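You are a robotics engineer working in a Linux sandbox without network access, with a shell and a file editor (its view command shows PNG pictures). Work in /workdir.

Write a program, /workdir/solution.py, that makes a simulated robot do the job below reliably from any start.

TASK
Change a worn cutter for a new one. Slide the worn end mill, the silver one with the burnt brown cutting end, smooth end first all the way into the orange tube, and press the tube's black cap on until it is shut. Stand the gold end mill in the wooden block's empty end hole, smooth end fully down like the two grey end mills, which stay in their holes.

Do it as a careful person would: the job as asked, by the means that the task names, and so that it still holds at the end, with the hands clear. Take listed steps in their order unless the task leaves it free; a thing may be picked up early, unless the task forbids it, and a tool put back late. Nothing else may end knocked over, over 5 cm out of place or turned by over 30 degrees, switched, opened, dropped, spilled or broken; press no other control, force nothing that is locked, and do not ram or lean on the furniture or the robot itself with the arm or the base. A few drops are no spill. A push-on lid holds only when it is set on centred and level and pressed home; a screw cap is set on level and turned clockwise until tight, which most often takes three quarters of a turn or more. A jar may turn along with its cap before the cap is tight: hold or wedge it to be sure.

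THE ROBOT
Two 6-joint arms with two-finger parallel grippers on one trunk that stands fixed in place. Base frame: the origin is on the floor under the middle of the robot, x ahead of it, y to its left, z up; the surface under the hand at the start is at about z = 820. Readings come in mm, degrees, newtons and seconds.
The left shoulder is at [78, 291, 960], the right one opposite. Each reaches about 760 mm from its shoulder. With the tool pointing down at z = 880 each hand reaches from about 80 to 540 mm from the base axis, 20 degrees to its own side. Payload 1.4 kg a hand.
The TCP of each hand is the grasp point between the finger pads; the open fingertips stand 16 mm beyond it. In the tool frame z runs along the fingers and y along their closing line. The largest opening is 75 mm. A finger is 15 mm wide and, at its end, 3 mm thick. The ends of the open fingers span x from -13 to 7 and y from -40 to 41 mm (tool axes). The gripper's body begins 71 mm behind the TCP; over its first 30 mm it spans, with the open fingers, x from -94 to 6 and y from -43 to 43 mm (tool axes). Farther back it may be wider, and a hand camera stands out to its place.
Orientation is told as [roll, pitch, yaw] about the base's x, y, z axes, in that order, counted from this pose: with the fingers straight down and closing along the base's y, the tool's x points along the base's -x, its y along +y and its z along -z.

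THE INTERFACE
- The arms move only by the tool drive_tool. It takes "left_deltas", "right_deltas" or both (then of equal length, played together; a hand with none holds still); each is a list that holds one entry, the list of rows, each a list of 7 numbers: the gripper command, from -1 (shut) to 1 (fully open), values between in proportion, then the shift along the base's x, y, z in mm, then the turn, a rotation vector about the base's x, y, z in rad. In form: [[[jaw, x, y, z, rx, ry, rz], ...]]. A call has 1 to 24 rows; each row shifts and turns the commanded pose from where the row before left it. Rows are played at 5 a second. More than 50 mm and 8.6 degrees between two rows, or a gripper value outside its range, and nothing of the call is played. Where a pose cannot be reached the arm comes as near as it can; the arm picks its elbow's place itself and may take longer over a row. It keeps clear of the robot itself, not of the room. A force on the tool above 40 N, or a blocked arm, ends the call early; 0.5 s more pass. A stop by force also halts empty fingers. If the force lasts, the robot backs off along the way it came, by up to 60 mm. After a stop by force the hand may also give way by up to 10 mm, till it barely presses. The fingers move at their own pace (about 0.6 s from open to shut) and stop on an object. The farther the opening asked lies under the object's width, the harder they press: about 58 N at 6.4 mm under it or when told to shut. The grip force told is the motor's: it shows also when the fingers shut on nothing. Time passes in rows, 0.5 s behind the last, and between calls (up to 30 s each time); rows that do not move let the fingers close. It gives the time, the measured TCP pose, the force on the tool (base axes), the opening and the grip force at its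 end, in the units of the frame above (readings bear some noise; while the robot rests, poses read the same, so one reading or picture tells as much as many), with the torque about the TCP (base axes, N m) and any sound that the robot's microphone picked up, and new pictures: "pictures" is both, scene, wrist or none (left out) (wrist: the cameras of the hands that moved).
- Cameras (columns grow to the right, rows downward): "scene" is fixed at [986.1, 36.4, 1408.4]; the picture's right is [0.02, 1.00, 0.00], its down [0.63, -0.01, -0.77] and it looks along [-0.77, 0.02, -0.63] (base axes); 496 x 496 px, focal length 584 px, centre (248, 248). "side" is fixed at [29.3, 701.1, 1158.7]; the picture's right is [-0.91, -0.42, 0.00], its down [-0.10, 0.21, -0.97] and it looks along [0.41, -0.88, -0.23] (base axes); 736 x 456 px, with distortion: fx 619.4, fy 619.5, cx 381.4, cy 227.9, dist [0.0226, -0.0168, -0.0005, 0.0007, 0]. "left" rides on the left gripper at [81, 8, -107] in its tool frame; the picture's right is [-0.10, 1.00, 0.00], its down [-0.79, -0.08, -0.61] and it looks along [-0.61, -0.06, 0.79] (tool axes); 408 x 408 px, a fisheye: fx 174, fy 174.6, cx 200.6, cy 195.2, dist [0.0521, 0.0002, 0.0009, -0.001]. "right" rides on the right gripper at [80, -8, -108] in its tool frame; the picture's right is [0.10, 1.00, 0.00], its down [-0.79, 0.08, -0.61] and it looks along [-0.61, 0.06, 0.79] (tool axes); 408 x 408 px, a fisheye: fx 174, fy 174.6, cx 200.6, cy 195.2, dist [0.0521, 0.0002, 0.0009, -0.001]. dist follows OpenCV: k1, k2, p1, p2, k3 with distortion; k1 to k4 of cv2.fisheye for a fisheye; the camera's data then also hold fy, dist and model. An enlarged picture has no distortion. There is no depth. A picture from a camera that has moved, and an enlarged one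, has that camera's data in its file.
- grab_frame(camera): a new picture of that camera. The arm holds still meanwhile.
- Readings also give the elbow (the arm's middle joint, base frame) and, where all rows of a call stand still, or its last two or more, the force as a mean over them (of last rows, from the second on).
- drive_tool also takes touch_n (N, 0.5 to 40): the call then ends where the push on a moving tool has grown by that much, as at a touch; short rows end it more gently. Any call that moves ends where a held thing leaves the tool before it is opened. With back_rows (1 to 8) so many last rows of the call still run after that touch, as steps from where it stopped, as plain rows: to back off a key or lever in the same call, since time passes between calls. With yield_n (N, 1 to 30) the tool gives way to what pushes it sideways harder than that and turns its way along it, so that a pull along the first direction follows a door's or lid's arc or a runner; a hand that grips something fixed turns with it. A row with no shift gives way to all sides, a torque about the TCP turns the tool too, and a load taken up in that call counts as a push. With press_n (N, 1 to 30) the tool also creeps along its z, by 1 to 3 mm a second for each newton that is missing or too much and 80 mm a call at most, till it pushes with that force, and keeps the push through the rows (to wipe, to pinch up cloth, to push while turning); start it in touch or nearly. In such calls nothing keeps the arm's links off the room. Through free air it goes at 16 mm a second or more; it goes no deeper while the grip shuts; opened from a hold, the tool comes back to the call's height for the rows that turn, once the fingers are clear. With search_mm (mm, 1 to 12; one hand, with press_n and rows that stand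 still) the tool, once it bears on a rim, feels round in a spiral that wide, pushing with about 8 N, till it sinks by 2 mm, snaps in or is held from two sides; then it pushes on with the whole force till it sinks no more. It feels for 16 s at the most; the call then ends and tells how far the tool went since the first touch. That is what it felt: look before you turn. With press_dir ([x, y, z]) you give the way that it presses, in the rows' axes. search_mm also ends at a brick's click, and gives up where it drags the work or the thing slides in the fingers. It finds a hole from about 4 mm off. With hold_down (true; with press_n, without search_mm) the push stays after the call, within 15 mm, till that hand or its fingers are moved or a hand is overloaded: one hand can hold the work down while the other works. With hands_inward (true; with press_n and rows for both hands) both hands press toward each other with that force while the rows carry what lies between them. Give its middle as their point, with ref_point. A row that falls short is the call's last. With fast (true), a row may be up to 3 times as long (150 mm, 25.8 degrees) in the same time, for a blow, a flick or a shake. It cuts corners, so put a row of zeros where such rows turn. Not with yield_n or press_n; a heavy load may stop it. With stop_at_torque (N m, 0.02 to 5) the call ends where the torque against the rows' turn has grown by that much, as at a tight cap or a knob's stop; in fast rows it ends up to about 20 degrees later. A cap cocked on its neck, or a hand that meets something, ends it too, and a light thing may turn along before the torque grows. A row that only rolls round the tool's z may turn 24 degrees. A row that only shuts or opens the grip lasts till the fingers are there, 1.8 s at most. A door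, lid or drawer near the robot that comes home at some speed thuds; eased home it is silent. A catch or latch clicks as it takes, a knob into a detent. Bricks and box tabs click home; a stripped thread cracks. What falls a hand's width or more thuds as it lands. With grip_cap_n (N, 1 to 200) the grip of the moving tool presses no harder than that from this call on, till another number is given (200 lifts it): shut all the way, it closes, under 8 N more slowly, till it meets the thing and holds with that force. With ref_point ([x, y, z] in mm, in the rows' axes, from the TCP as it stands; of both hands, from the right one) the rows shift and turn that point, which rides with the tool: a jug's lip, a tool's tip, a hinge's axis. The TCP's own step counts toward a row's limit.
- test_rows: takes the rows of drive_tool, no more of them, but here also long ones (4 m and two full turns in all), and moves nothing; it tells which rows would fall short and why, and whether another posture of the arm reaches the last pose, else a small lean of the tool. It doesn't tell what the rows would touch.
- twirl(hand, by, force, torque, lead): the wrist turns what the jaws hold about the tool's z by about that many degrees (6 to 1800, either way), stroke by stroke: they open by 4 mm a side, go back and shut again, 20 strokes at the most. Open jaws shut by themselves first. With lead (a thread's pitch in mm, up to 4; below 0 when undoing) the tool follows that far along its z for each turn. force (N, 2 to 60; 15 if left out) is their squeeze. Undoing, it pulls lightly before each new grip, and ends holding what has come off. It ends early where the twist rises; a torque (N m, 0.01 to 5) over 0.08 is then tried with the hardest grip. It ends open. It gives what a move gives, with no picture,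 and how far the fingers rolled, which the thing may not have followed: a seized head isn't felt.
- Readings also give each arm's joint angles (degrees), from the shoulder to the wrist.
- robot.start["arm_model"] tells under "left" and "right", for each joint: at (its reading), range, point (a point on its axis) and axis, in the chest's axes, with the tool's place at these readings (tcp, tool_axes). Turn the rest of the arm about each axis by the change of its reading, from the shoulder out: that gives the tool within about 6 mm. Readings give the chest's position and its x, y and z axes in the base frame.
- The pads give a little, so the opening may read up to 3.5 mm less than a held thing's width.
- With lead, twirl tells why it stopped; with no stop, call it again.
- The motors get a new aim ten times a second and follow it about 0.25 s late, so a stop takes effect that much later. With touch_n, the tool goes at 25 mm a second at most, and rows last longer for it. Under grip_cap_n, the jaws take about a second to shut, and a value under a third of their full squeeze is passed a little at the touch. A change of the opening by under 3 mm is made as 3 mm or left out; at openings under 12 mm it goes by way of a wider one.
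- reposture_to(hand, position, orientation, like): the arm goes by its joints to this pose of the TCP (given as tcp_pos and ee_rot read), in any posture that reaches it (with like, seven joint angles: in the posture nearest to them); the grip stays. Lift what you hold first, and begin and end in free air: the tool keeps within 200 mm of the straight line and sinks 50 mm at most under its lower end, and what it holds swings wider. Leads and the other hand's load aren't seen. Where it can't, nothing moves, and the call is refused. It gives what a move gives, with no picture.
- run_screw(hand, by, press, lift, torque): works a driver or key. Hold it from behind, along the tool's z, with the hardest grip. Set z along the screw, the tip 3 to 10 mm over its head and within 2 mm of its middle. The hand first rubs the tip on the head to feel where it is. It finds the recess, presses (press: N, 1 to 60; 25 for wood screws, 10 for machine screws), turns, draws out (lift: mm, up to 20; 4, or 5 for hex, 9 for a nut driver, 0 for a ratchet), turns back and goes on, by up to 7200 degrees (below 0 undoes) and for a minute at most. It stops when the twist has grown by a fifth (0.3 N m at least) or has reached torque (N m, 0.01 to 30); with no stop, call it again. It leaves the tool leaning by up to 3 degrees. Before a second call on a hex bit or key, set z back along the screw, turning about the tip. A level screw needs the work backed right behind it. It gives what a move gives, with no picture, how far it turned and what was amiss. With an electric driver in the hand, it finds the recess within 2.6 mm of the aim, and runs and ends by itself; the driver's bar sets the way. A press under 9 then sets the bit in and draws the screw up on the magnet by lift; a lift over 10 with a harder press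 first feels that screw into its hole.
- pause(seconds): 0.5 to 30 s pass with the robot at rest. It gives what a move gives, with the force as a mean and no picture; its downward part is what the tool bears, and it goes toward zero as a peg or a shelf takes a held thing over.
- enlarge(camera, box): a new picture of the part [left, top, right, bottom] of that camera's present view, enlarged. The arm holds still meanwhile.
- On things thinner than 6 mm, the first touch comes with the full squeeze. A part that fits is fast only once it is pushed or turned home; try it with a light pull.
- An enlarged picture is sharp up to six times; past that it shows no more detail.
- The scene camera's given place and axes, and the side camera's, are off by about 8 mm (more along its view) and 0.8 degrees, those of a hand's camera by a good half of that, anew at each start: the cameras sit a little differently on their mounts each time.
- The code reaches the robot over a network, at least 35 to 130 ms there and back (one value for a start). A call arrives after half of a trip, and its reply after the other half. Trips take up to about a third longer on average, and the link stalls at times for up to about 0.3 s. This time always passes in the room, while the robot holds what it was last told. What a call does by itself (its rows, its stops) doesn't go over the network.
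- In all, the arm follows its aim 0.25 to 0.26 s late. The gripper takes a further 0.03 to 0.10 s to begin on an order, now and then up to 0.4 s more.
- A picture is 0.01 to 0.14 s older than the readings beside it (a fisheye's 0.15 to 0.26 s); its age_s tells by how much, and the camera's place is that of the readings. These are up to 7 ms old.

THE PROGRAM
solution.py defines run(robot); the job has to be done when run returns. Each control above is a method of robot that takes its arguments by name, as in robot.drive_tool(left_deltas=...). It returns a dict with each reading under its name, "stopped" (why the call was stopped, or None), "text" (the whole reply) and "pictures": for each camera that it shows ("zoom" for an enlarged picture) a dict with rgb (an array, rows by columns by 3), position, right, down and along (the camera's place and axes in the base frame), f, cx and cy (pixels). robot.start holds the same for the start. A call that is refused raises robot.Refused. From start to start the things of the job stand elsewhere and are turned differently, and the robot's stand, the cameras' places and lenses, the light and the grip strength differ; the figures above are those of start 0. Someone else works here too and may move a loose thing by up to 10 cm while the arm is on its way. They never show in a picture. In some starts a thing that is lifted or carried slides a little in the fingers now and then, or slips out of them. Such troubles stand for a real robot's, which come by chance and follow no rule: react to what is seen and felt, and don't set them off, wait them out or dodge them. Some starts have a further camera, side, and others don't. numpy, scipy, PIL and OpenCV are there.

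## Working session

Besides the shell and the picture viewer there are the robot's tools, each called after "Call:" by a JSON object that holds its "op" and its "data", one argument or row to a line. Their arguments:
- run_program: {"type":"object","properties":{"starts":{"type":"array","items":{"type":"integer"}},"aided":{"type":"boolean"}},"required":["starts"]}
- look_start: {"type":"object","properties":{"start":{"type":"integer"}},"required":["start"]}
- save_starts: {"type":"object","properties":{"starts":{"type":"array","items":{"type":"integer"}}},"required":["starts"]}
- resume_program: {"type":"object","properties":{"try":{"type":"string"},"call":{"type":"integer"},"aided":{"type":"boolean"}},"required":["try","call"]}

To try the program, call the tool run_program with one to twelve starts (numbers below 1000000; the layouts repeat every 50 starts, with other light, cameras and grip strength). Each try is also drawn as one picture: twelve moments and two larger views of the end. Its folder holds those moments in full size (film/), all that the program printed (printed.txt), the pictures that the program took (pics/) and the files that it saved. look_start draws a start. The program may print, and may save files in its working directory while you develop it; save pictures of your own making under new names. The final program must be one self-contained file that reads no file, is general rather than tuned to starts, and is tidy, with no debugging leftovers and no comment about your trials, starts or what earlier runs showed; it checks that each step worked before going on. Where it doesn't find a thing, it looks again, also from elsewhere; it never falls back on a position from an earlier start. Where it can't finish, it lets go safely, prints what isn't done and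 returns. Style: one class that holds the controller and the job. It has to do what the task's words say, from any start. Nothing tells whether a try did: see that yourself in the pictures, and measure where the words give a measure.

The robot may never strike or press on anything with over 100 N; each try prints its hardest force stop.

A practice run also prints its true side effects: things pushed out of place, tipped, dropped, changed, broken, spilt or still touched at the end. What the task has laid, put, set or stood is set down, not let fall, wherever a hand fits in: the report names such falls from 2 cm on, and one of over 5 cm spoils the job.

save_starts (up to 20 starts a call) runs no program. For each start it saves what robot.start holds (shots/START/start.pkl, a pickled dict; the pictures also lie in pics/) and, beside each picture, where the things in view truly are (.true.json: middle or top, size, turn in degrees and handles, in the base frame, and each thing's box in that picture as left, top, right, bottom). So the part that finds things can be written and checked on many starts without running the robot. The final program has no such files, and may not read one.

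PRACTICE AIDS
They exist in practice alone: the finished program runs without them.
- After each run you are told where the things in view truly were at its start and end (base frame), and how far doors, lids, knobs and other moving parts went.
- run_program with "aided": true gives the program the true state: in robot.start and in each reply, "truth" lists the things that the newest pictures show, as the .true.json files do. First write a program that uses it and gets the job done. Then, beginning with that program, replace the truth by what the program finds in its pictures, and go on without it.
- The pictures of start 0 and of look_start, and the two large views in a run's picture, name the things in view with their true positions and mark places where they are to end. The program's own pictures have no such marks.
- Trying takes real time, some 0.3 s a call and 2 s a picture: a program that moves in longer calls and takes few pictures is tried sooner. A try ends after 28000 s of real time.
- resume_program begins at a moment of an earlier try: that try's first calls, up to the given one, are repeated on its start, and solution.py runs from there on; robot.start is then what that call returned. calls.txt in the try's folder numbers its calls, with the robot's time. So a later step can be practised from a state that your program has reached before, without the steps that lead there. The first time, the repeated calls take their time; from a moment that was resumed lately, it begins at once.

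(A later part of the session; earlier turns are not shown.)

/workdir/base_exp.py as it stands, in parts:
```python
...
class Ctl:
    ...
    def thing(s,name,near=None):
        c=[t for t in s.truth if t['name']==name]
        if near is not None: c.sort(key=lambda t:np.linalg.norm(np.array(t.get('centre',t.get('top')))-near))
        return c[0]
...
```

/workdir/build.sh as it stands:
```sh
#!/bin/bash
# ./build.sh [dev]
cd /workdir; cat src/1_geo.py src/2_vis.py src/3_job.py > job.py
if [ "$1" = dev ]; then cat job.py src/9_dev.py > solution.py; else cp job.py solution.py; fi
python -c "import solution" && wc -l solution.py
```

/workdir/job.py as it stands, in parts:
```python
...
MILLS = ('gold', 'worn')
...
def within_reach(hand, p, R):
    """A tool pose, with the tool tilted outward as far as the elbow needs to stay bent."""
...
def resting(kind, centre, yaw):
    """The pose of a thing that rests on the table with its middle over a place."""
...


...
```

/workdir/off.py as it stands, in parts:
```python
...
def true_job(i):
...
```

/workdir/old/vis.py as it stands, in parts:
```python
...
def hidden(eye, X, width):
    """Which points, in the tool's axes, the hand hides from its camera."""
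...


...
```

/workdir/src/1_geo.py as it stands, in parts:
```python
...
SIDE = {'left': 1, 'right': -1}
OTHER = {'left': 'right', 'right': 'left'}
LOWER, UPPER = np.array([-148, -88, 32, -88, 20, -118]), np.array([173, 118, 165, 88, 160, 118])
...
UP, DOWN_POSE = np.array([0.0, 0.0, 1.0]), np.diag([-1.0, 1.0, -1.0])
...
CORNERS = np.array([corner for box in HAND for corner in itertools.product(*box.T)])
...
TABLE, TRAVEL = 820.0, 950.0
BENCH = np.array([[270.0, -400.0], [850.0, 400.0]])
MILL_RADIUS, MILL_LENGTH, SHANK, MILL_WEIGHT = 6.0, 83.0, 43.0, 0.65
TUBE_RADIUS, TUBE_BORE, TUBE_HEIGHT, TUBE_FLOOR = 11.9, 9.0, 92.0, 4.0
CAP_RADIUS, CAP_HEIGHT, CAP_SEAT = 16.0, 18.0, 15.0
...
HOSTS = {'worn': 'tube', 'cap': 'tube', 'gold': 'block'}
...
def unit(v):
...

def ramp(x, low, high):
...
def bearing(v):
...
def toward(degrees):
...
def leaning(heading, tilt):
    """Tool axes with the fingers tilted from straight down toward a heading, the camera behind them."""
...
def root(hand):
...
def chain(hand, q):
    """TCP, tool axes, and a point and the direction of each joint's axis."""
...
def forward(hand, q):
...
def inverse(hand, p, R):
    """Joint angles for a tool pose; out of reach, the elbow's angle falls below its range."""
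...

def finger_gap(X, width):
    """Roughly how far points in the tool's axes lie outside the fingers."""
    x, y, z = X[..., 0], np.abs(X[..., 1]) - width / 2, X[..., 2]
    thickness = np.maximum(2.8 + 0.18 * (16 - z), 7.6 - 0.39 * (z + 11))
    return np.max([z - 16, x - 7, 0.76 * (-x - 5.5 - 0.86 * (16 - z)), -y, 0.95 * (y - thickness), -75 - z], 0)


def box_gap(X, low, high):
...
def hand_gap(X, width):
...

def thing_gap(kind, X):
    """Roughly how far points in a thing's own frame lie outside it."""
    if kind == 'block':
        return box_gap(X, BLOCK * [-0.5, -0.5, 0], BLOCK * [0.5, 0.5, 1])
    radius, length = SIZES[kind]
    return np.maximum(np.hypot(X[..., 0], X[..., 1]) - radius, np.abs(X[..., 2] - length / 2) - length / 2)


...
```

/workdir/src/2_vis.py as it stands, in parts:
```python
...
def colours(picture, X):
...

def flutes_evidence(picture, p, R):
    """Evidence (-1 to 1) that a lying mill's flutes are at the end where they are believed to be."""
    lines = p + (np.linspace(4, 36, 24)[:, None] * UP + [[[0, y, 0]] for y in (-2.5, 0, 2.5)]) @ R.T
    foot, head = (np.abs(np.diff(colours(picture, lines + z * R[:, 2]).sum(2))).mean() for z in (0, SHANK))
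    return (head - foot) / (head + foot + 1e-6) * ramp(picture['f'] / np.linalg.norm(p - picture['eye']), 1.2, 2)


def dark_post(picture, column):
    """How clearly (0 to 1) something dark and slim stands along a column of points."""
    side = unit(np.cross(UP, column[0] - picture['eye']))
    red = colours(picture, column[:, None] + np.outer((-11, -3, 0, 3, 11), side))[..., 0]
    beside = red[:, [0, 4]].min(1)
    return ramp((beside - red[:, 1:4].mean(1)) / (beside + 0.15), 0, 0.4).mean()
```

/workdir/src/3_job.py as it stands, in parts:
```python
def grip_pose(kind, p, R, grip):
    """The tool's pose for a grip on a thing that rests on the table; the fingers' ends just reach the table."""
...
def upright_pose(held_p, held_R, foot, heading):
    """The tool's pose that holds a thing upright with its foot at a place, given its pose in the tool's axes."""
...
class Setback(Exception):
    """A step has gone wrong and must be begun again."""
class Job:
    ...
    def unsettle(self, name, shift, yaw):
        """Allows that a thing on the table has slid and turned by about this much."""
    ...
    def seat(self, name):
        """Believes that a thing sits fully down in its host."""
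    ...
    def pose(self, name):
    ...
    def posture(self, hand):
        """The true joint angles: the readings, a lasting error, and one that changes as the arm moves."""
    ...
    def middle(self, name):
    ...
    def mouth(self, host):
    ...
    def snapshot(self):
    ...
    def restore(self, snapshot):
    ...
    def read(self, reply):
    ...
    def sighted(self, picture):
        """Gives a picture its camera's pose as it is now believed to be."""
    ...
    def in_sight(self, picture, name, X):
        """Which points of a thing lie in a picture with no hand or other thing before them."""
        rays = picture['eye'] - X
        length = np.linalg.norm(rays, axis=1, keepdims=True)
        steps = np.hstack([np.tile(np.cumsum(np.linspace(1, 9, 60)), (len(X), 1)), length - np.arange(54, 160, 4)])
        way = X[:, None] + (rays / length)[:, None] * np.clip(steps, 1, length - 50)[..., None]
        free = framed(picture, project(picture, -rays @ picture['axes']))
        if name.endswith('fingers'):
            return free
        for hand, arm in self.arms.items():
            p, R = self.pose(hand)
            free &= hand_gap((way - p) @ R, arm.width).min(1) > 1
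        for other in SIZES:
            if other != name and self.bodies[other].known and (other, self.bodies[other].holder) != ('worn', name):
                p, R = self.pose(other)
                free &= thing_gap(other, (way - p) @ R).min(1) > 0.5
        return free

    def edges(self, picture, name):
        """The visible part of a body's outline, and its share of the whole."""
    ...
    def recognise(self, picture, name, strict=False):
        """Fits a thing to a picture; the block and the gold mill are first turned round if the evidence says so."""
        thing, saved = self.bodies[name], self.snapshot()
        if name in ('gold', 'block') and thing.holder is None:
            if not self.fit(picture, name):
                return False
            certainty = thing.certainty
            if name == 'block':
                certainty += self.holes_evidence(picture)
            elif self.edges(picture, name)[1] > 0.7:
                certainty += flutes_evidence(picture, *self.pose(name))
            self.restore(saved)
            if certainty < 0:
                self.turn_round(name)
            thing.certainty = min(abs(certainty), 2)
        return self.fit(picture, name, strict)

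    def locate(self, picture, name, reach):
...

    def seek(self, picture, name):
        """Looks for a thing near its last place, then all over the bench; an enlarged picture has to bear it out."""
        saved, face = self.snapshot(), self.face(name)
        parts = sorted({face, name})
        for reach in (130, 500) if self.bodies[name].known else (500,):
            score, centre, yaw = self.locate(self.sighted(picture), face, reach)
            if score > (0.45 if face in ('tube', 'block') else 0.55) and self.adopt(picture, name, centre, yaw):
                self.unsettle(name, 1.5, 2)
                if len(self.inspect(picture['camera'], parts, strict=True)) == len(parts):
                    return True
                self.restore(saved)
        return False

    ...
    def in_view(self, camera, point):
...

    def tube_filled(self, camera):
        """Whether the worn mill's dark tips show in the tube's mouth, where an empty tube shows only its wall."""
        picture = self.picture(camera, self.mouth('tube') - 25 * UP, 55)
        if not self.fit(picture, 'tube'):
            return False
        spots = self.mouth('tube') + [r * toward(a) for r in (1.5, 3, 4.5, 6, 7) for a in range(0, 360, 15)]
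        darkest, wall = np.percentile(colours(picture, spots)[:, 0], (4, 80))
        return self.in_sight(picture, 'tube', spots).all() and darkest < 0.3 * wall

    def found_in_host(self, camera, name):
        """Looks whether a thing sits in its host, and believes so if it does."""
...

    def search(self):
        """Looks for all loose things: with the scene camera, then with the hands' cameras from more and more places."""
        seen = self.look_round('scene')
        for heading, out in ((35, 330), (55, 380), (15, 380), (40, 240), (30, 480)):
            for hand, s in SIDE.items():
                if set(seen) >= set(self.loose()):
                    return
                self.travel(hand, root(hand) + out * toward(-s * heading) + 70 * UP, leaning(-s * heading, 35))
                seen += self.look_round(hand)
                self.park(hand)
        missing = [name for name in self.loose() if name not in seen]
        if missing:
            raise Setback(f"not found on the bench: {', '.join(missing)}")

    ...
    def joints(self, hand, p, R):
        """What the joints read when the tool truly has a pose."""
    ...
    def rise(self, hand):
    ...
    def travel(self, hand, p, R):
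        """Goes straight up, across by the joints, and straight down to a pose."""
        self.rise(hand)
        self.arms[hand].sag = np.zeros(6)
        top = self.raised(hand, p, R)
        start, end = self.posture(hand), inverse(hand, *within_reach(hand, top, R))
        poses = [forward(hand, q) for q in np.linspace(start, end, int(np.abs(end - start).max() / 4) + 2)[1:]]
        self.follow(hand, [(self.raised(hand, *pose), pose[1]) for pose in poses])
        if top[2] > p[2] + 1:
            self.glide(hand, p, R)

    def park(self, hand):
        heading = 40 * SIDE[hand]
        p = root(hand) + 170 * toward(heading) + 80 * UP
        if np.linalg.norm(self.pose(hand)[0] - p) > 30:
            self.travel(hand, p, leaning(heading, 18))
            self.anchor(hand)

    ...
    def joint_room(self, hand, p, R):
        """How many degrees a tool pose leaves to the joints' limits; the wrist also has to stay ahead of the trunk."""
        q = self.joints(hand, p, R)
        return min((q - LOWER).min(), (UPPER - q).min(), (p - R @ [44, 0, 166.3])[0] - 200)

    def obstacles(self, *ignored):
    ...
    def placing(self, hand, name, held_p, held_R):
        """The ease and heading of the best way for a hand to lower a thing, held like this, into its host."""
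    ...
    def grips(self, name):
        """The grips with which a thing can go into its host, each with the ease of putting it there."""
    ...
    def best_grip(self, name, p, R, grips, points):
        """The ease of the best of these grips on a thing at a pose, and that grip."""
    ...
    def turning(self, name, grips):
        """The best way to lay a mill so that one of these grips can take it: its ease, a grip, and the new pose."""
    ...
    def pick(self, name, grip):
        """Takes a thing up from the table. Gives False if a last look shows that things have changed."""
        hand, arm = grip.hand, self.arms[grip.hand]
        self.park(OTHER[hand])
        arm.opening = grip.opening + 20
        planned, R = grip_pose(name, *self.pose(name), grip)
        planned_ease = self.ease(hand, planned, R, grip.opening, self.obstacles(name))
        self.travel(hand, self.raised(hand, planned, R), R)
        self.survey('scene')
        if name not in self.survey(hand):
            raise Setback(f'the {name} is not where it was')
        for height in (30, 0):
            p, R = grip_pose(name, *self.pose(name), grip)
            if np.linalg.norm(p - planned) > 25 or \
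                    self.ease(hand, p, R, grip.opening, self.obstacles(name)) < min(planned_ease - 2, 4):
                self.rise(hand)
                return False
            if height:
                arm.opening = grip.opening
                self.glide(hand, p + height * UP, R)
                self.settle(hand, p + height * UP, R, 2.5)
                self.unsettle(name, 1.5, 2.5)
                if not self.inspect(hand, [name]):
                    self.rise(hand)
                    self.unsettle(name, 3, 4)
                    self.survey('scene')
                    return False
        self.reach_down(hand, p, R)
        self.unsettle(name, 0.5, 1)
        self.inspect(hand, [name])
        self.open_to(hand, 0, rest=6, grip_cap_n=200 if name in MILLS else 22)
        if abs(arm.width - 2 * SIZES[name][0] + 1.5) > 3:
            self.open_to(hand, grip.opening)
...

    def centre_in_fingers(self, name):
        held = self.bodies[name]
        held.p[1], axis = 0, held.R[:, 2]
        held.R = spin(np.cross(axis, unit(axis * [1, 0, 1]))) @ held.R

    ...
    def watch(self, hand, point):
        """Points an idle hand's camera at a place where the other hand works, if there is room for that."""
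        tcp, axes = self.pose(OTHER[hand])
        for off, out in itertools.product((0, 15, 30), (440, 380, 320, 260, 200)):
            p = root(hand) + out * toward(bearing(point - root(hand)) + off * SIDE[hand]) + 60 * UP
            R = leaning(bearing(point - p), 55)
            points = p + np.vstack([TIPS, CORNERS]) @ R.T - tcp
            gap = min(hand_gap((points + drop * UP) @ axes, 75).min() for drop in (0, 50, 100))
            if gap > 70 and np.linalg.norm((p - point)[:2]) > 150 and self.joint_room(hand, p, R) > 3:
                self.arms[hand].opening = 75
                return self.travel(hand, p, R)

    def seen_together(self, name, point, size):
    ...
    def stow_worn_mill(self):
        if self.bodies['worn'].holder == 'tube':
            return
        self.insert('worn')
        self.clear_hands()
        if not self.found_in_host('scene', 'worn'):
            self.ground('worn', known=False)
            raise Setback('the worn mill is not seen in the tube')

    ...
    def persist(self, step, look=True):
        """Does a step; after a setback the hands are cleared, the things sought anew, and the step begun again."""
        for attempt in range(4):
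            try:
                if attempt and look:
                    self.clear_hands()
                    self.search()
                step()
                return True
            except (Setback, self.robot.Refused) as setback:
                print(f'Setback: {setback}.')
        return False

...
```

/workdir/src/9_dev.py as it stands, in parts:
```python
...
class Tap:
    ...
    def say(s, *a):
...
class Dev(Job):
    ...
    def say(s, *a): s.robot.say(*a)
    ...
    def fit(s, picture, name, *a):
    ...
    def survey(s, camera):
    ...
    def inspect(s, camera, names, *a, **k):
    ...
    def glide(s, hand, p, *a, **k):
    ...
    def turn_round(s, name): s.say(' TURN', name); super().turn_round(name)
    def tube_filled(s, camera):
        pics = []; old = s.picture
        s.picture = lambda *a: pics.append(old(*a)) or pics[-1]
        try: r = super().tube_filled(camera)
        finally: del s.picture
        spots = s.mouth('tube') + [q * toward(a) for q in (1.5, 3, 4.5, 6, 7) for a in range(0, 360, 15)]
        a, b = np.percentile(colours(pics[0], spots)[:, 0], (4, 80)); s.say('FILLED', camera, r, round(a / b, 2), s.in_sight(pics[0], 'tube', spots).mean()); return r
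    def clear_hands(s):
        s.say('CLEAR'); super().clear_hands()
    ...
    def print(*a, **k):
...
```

```bash
cd /workdir; python - <<'E'
def sub(s,a,b):
    assert s.count(a)==1,(a,s.count(a))
    return s.replace(a,b)
g=open('src/1_geo.py').read()
g=sub(g,"""BENCH = np.array([[270.0, -400.0], [850.0, 400.0]])
""","""BENCH = np.array([[270.0, -400.0], [850.0, 400.0]])
RACK = np.array([[300.0, 340.0, TABLE], [1000.0, 900.0, 1190.0]])  # The room that the tool rack may take up.
""")
g=sub(g,"""def thing_gap(kind, X):""","""def rack_gap(p, R):
    return box_gap(p + CORNERS @ R.T, *RACK).min()


def thing_gap(kind, X):""")
g=sub(g,"""def finger_gap(X, width):""","""def folded(hand, heading):
    \"\"\"The tool's pose with the arm drawn in.\"\"\"
    return root(hand) + 140 * toward(heading) + 80 * UP, leaning(heading, 20)


def finger_gap(X, width):""")
open('src/1_geo.py','w').write(g)

v=open('src/2_vis.py').read()
a=v.index("def flutes_evidence"); b=v.index("def dark_post")
v=v[:a]+'''def mill_colours(picture, p, R, start, end):
    """The colours on three lines along a stretch of a lying mill."""
    return colours(picture, p + (np.linspace(start, end, 24)[:, None] * UP + [[[0, y, 0]] for y in (-2.5, 0, 2.5)]) @ R.T)


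def flutes_evidence(picture, p, R):
    """Evidence (-1 to 1) that a lying mill's flutes are at the end where they are believed to be."""
    foot, head = (np.abs(np.diff(mill_colours(picture, p, R, z + 4, z + 36).sum(2))).mean() for z in (0, SHANK))
    return (head - foot) / (head + foot + 1e-6) * ramp(picture['f'] / np.linalg.norm(p - picture['eye']), 1.2, 2)


def looks_worn(picture, p, R):
    """Whether a lying mill has a silver shank and a dark cutting end."""
    foot, head = mill_colours(picture, p, R, 3, 25) + 0.02, mill_colours(picture, p, R, 58, 80)
    return np.median(foot[..., 2] / foot[..., 0]) > 0.75 and head.mean() < 0.55 * foot.mean()


'''+v[b:]
open('src/2_vis.py','w').write(v)

s=open('src/3_job.py').read()
s=sub(s,'''        """Which points of a thing lie in a picture with no hand or other thing before them."""''','''        """Which points of a thing lie in a picture with no arm or other thing before them."""''')
s=sub(s,'''            p, R = self.pose(hand)
            free &= hand_gap((way - p) @ R, arm.width).min(1) > 1
''','''            p, R, pivots, _ = chain(hand, self.posture(hand))
            free &= hand_gap((way - p) @ R, arm.width).min(1) > 1
            links = np.linspace(pivots[1:3], pivots[2:4], 8).reshape(-1, 3) - X[:, None]
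            nearest = np.clip(np.einsum('nki,ni->nk', links, rays / length ** 2), 0, 1)
            free &= np.linalg.norm(links - nearest[..., None] * rays[:, None], axis=2).min(1) > 55
''')
s=sub(s,'''                if len(self.inspect(picture['camera'], parts, strict=True)) == len(parts):
                    return True''','''                if len(self.inspect(picture['camera'], parts, strict=True)) == len(parts) and self.has_room(name):
                    return True''')
s=sub(s,'''    def seek(self, picture, name):''','''    def has_room(self, name):
        """Whether a thing can be where it is believed to be, or another one is there already."""
        p, R = self.pose(name)
        others = self.obstacles(name, *(guest for guest in HOSTS if self.bodies[guest].holder))
        return thing_gap(name, (others - p) @ R).min() > -3

    def seek(self, picture, name):''')
s=sub(s,'''            thing.certainty = min(abs(certainty), 2)
        return self.fit(picture, name, strict)
''','''            thing.certainty = min(abs(certainty), 2)
        return self.fit(picture, name, strict) and (name != 'worn' or not strict or looks_worn(picture, *self.pose(name)))
''')
a=s.index("    def tube_filled(self"); b=s.index("    def search(self)")
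s=s[:a]+'''    def hidden(self, camera, name):
        return self.edges(self.sighted(dict(self.lenses[camera], camera=camera)), name)[1] <= 0.6

    def tube_filled(self):
        """Has a hand look down into the tube: an empty one shows its wall, a filled one the worn mill's dark tips."""
        hand = min(SIDE, key=lambda hand: np.linalg.norm(self.mouth('tube') - root(hand)))
        self.park(OTHER[hand])
        self.arms[hand].opening = 75
        self.travel(hand, self.mouth('tube') + 125 * UP, leaning(bearing(self.mouth('tube') - root(hand)), 22))
        self.unsettle('tube', 3, 0)
        if 'tube' not in self.survey(hand):
            raise Setback('the tube is not where it was')
        picture = self.picture(hand, self.mouth('tube') - 20 * UP, 50)
        self.fit(picture, 'tube')
        spots = self.mouth('tube') + [r * toward(a) for r in (1.5, 3, 4.5, 6, 7) for a in range(0, 360, 15)]
        darkest, wall = np.percentile(colours(picture, spots)[:, 0], (4, 80))
        return darkest < 0.35 * wall

    def look_round(self, camera):
        """A survey that first looks whether a lost cap or gold mill has fallen into its place."""
        for name in ('cap', 'gold'):
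            host, saved = HOSTS[name], self.snapshot()
            if self.bodies[host].known and not self.bodies[name].known and self.in_view(camera, self.mouth(host)):
                self.unsettle(host, 2, 0.5)
                self.seat(name)
                if len(self.inspect(camera, [host, name], self.middle(name) - 25 * UP, 75, strict=True)) < 2:
                    self.restore(saved)
        return self.survey(camera)

'''+s[b:]
s=sub(s,'''        seen = self.look_round('scene')
''','''        seen = self.look_round('scene')
        if self.bodies['tube'].known and not self.bodies['worn'].known and self.tube_filled():
            self.seat('worn')
''')
s=sub(s,'''                self.travel(hand, root(hand) + out * toward(-s * heading) + 70 * UP, leaning(-s * heading, 35))
                seen += self.look_round(hand)
                self.park(hand)
''','''                self.park(OTHER[hand])
                self.travel(hand, root(hand) + out * toward(-s * heading) + 70 * UP, leaning(-s * heading, 35))
                seen += self.look_round(hand)
''')
s=sub(s,'''        """Goes straight up, across by the joints, and straight down to a pose."""''','''        """Goes straight up, across by the joints (round the rack with the arm folded), and straight down to a pose."""''')
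s=sub(s,'''        poses = [forward(hand, q) for q in np.linspace(start, end, int(np.abs(end - start).max() / 4) + 2)[1:]]
''','''        for stops in ([start, end], [start, inverse(hand, *folded(hand, -25 * SIDE[hand])), end]):
            poses = [forward(hand, q) for a, b in zip(stops, stops[1:])
                     for q in np.linspace(a, b, int(np.abs(b - a).max() / 4) + 2)[1:]]
            if min(rack_gap(*pose) for pose in poses) > 0:
                break
''')
s=sub(s,'''        heading = 40 * SIDE[hand]
        p = root(hand) + 170 * toward(heading) + 80 * UP
        if np.linalg.norm(self.pose(hand)[0] - p) > 30:
            self.travel(hand, p, leaning(heading, 18))
''','''        p, R = folded(hand, 40 * SIDE[hand])
        if np.linalg.norm(self.pose(hand)[0] - p) > 30:
            self.travel(hand, p, R)
''')
s=sub(s,'''        """How many degrees a tool pose leaves to the joints' limits; the wrist also has to stay ahead of the trunk."""
        q = self.joints(hand, p, R)
        return min((q - LOWER).min(), (UPPER - q).min(), (p - R @ [44, 0, 166.3])[0] - 200)''','''        """How many degrees a tool pose leaves to the joints' limits; the hand also has to clear the trunk and the rack."""
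        q = self.joints(hand, p, R)
        return min((q - LOWER).min(), (UPPER - q).min(), (p - R @ [44, 0, 166.3])[0] - 200, rack_gap(p, R))''')
s=sub(s,'''        self.survey('scene')
        if name not in self.survey(hand):
            raise Setback(f'the {name} is not where it was')
''','''        if name not in self.survey('scene') + self.survey(hand) and not self.hidden(hand, name):
            raise Setback(f'the {name} is not where it was')
''')
s=sub(s,'''                if not self.inspect(hand, [name]):
                    self.rise(hand)
''','''                if not (self.inspect(hand, [name]) or self.hidden(hand, name) and self.seen_aside(hand, name)):
                    self.rise(hand)
''')
s=sub(s,'''    def centre_in_fingers(self, name):''','''    def seen_aside(self, hand, name):
        """Has the other cameras look at a thing that is hidden from a hand's own, which only takes its bearings."""
        self.watch(OTHER[hand], self.middle(name))
        self.survey(hand)
        return name in self.survey('scene') + self.survey(OTHER[hand])

    def centre_in_fingers(self, name):''')
s=sub(s,'''            p, R = self.pose(hand)
            self.arms[hand].opening = 75
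            self.glide(hand, root(hand) + 170 * toward(bearing(p - root(hand))) + 80 * UP, stride=30)
''','''            self.arms[hand].opening = 75
            self.glide(hand, *folded(hand, bearing(self.pose(hand)[0] - root(hand))), stride=30)
''')
s=sub(s,'''        self.clear_hands()
        if not self.found_in_host('scene', 'worn'):
''','''        if not self.tube_filled():
''')
s=sub(s,"for attempt in range(4):","for attempt in range(8):")
open('src/3_job.py','w').write(s)

d=open('src/9_dev.py').read()
a=d.index("    def tube_filled"); b=d.index("    def clear_hands")
d=d[:a]+'''    def tube_filled(s):
        pics = []; old = s.picture
        s.picture = lambda *a: pics.append(old(*a)) or pics[-1]
        try: r = super().tube_filled()
        finally: del s.picture
        spots = s.mouth('tube') + [q * toward(a) for q in (1.5, 3, 4.5, 6, 7) for a in range(0, 360, 15)]
        a, b = np.percentile(colours(pics[-1], spots)[:, 0], (4, 80)); v = unit(pics[-1]['eye'] - s.mouth('tube')); s.say('FILLED', r, round(a / b, 2), 'elev', round(np.degrees(np.arcsin(v[2])))); return r
    def watch(s, hand, point):
        n = s.robot.n; super().watch(hand, point); s.say(' WATCH', hand, s.pose(hand)[0] if s.robot.n > n else 'NONE')
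'''+d[b:]
open('src/9_dev.py','w').write(d)
E
./build.sh dev; export OMP_NUM_THREADS=1; python t_plan.py $(seq 0 29) | cut -c1-150
```

```text
1617 solution.py
0 worn r/0/-20 e=8.9,14 | cap l/-45/20 e=15.2,14 | gold l42/180/34 e=14.6,15,12,13 1
1 worn l42/180/22 e=15.2,15,14,15 | cap r/30/20 e=15.0,14 | gold l42/180/22 e=15.2,15,12,13 1
2 worn l42/180/22 e=15.2,15,14,15 | cap r/-15/36 e=14.5,13 | gold l42/180/34 e=15.2,15,8,8 1
3 worn r/0/-20 e=8.9,14 | cap r/45/20 e=15.2,15 | gold l42/180/22 e=15.2,15,12,13 1
4 worn l42/180/22 e=15.2,15,14,15 | cap r/30/20 e=14.6,14 | gold l42/180/34 e=15.2,10,8,8 1
5 worn l42/180/22 e=15.2,15,14,15 | cap l/-60/36 e=14.4,12 | gold l42/180/34 e=15.2,10,8,8 1
6 worn l42/180/34 e=15.2,15,14,15 | cap r/15/28 e=14.0,13 | gold l57/180/34 e=14.0,10,7,8 1
7 worn l42/180/34 e=15.2,15,14,15 | cap l/-45/28 e=14.7,13 | gold l72/180/34 e=12.0,15,11,12 1
8 worn l42/180/22 e=15.2,15,14,15 | cap l/-75/36 e=14.5,12 | gold l42/180/34 e=15.2,15,12,12 1
9 worn l42/180/22 e=15.2,15,14,15 | cap l/-45/36 e=15.2,12 | gold l42/180/34 e=14.3,15,11,12 1
10 worn l42/180/22 e=15.2,15,14,15 | cap l/-75/36 e=14.6,12 | gold l42/180/34 e=15.2,15,11,12 1
11 worn l42/180/34 e=15.2,15,14,15 | cap r/90/12 e=4.0,11 | gold l57/180/34 e=13.8,15,9,9 1
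12 worn l42/180/22 e=15.2,15,14,15 | cap r/30/20 e=15.0,15 | gold l42/180/34 e=15.2,10,8,8 1
13 worn l72/180/34 e=11.9,15,14,15 | cap r/75/36 e=14.3,13 | gold l42/180/22 e=14.9,11,11,12 1
14 worn l42/180/22 e=15.2,15,14,15 | cap r/30/20 e=15.2,13 | gold l72/180/34 e=11.6,15,12,13 1
15 worn r/0/-20 e=8.9,15 | cap l/-30/28 e=14.4,14 | gold l42/180/22 e=15.2,14,12,13 1
16 worn r/0/-20 e=6.1,14 | cap r/45/20 e=15.2,15 | gold l42/180/22 e=15.2,15,12,13 1
17 worn r/0/-20 e=6.1,14 | cap l/-45/20 e=15.2,14 | gold l78/180/34 e=5.6,13,11,13 1
18 worn l42/180/34 e=15.2,15,14,15 | cap r/30/28 e=15.2,13 | gold l42/180/34 e=15.2,15,11,12 1
19 worn l42/180/22 e=15.2,15,14,15 | cap r/15/20 e=14.3,15 | gold l42/180/34 e=15.2,15,12,12 1
20 worn l72/180/46 e=5.7,8,11,15 | cap r/75/36 e=14.3,13 | gold l42/180/22 e=15.2,12,8,9 1
21 worn l42/180/22 e=15.2,15,14,15 | cap l/-75/28 e=14.5,13 | gold l42/180/34 e=15.2,15,8,8 1
22 worn l42/180/34 e=15.2,14,14,15 | cap l/-30/36 e=15.2,11 | gold l78/180/34 e=8.6,13,6,6 1
23 worn l78/180/34 e=5.7,15,14,15 | cap r/75/36 e=13.3,13 | gold l42/180/22 e=15.2,13,10,12 1
24 worn l42/180/22 e=15.2,15,14,15 | cap r/30/20 e=14.3,14 | gold l42/180/34 e=15.2,15,12,12 1
25 worn l5/180/12 e=8.5,15,11,15 | cap r/105/28 e=14.1,13 | gold l42/180/22 e=15.2,13,8,9 1
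26 worn l42/180/22 e=15.2,15,14,15 | cap r/30/36 e=15.2,11 | gold l42/180/34 e=15.2,8,8,8 1
27 worn r/0/-20 e=6.1,14 | cap r/30/20 e=14.5,15 | gold l42/180/22 e=15.2,15,12,13 1
28 worn r/0/-20 e=6.1,15 | cap r/30/20 e=14.5,15 | gold l42/180/22 e=15.2,15,12,13 1
29 worn r/0/-20 e=6.1,14 | cap r/45/20 e=14.7,14 | gold l42/180/22 e=15.0,15,12,13 1
```

```bash
cd /workdir; python - <<'E'
s=open('src/3_job.py').read()
a="""        self.survey(hand)
        return name in self.survey('scene') + self.survey(OTHER[hand])
"""
b="""        seen = self.survey(hand) + self.survey('scene') + self.survey(OTHER[hand])
        self.park(OTHER[hand])
        return name in seen
"""
assert a in s; open('src/3_job.py','w').write(s.replace(a,b))
E
./build.sh dev; export OMP_NUM_THREADS=1; cat > t_watch.py <<'E'
from off import *
for i in range(30):
    j=true_job(i); out=[]
    for name in('worn','cap','gold'):
        G=j.grips(name); pts=j.obstacles(name); e,g=j.best_grip(name,*j.pose(name),G,pts)
        if name in MILLS and e<6:
            T=j.turning(name,G)
            if T[0]>e+2: e,g=j.best_grip(name,*T[2],G,pts)
        p,R=resting(name,np.zeros(3),0); g0=SimpleNamespace(**{**vars(g),'heading':0}); tcp,axes=grip_pose(name,p,R,g0); hp,hR=(p-tcp)@axes,axes.T@R
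        h=j.placing(g.hand,name,hp,hR)[1]; m=j.mouth(HOSTS[name]); P,M=upright_pose(hp,hR,m+40*UP,h)
        j.arms[g.hand].q=inverse(g.hand,*within_reach(g.hand,P,M)); got=[]; j.travel=lambda hand,p,R: got.append((p,R))
        j.watch(OTHER[g.hand],m)
        if got:
            eye=got[0][0]+got[0][1]@[80,0,-107]; own=P+M@[80,0,-107]; ang=abs((bearing(m-eye)-bearing(m-own)+180)%360-180)
            out.append(f"{name} {OTHER[g.hand][0]} d{np.linalg.norm(eye-m):.0f} a{ang:.0f}")
        else: out.append(f"{name} {OTHER[g.hand][0]} NONE")
        if name!='gold': j.seat(name)
    print(i,' | '.join(out))
E
python t_watch.py
```

```text
1618 solution.py
0 worn l d320 a89 | cap r d387 a69 | gold l d341 a86
1 worn l d393 a70 | cap l d335 a70 | gold l d382 a96
2 worn r d320 a104 | cap l d390 a68 | gold r d475 a29
3 worn l d308 a99 | cap l d346 a109 | gold l d341 a86
4 worn r d305 a100 | cap l d380 a67 | gold r d510 a29
5 worn r d304 a106 | cap r d347 a93 | gold r d510 a29
6 worn r d360 a66 | cap l d396 a66 | gold r d510 a29
7 worn r d366 a68 | cap r d366 a68 | gold l d401 a82
8 worn r d319 a103 | cap r d370 a115 | gold l d401 a82
9 worn r d356 a63 | cap r d356 a63 | gold l d401 a82
10 worn r d313 a104 | cap r d365 a117 | gold l d401 a82
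11 worn r d303 a103 | cap l d358 a100 | gold l d463 a69
12 worn r d341 a88 | cap l d385 a67 | gold r d510 a29
13 worn r d334 a107 | cap l d370 a97 | gold l d401 a82
14 worn l d353 a71 | cap l d353 a91 | gold l d382 a96
15 worn l d381 a95 | cap r d338 a104 | gold l d341 a86
16 worn l d319 a90 | cap l d376 a70 | gold l d360 a86
17 worn l d385 a89 | cap r d364 a72 | gold l d360 a86
18 worn r d348 a69 | cap l d374 a69 | gold l d401 a82
19 worn r d330 a90 | cap l d387 a68 | gold l d422 a82
20 worn r d314 a119 | cap l d327 a104 | gold r d490 a32
21 worn r d308 a108 | cap r d351 a96 | gold r d475 a29
22 worn r d355 a63 | cap r d355 a63 | gold r d453 a49
23 worn r d324 a111 | cap l d357 a101 | gold l d401 a82
24 worn r d328 a97 | cap l d347 a69 | gold l d401 a82
25 worn r d306 a125 | cap l NONE | gold r d490 a32
26 worn r d388 a61 | cap l d385 a71 | gold r d510 a29
27 worn l d329 a86 | cap l d364 a103 | gold l d360 a86
28 worn l d384 a74 | cap l d384 a74 | gold l d360 a86
29 worn l d351 a92 | cap l d351 a72 | gold l d360 a86
```

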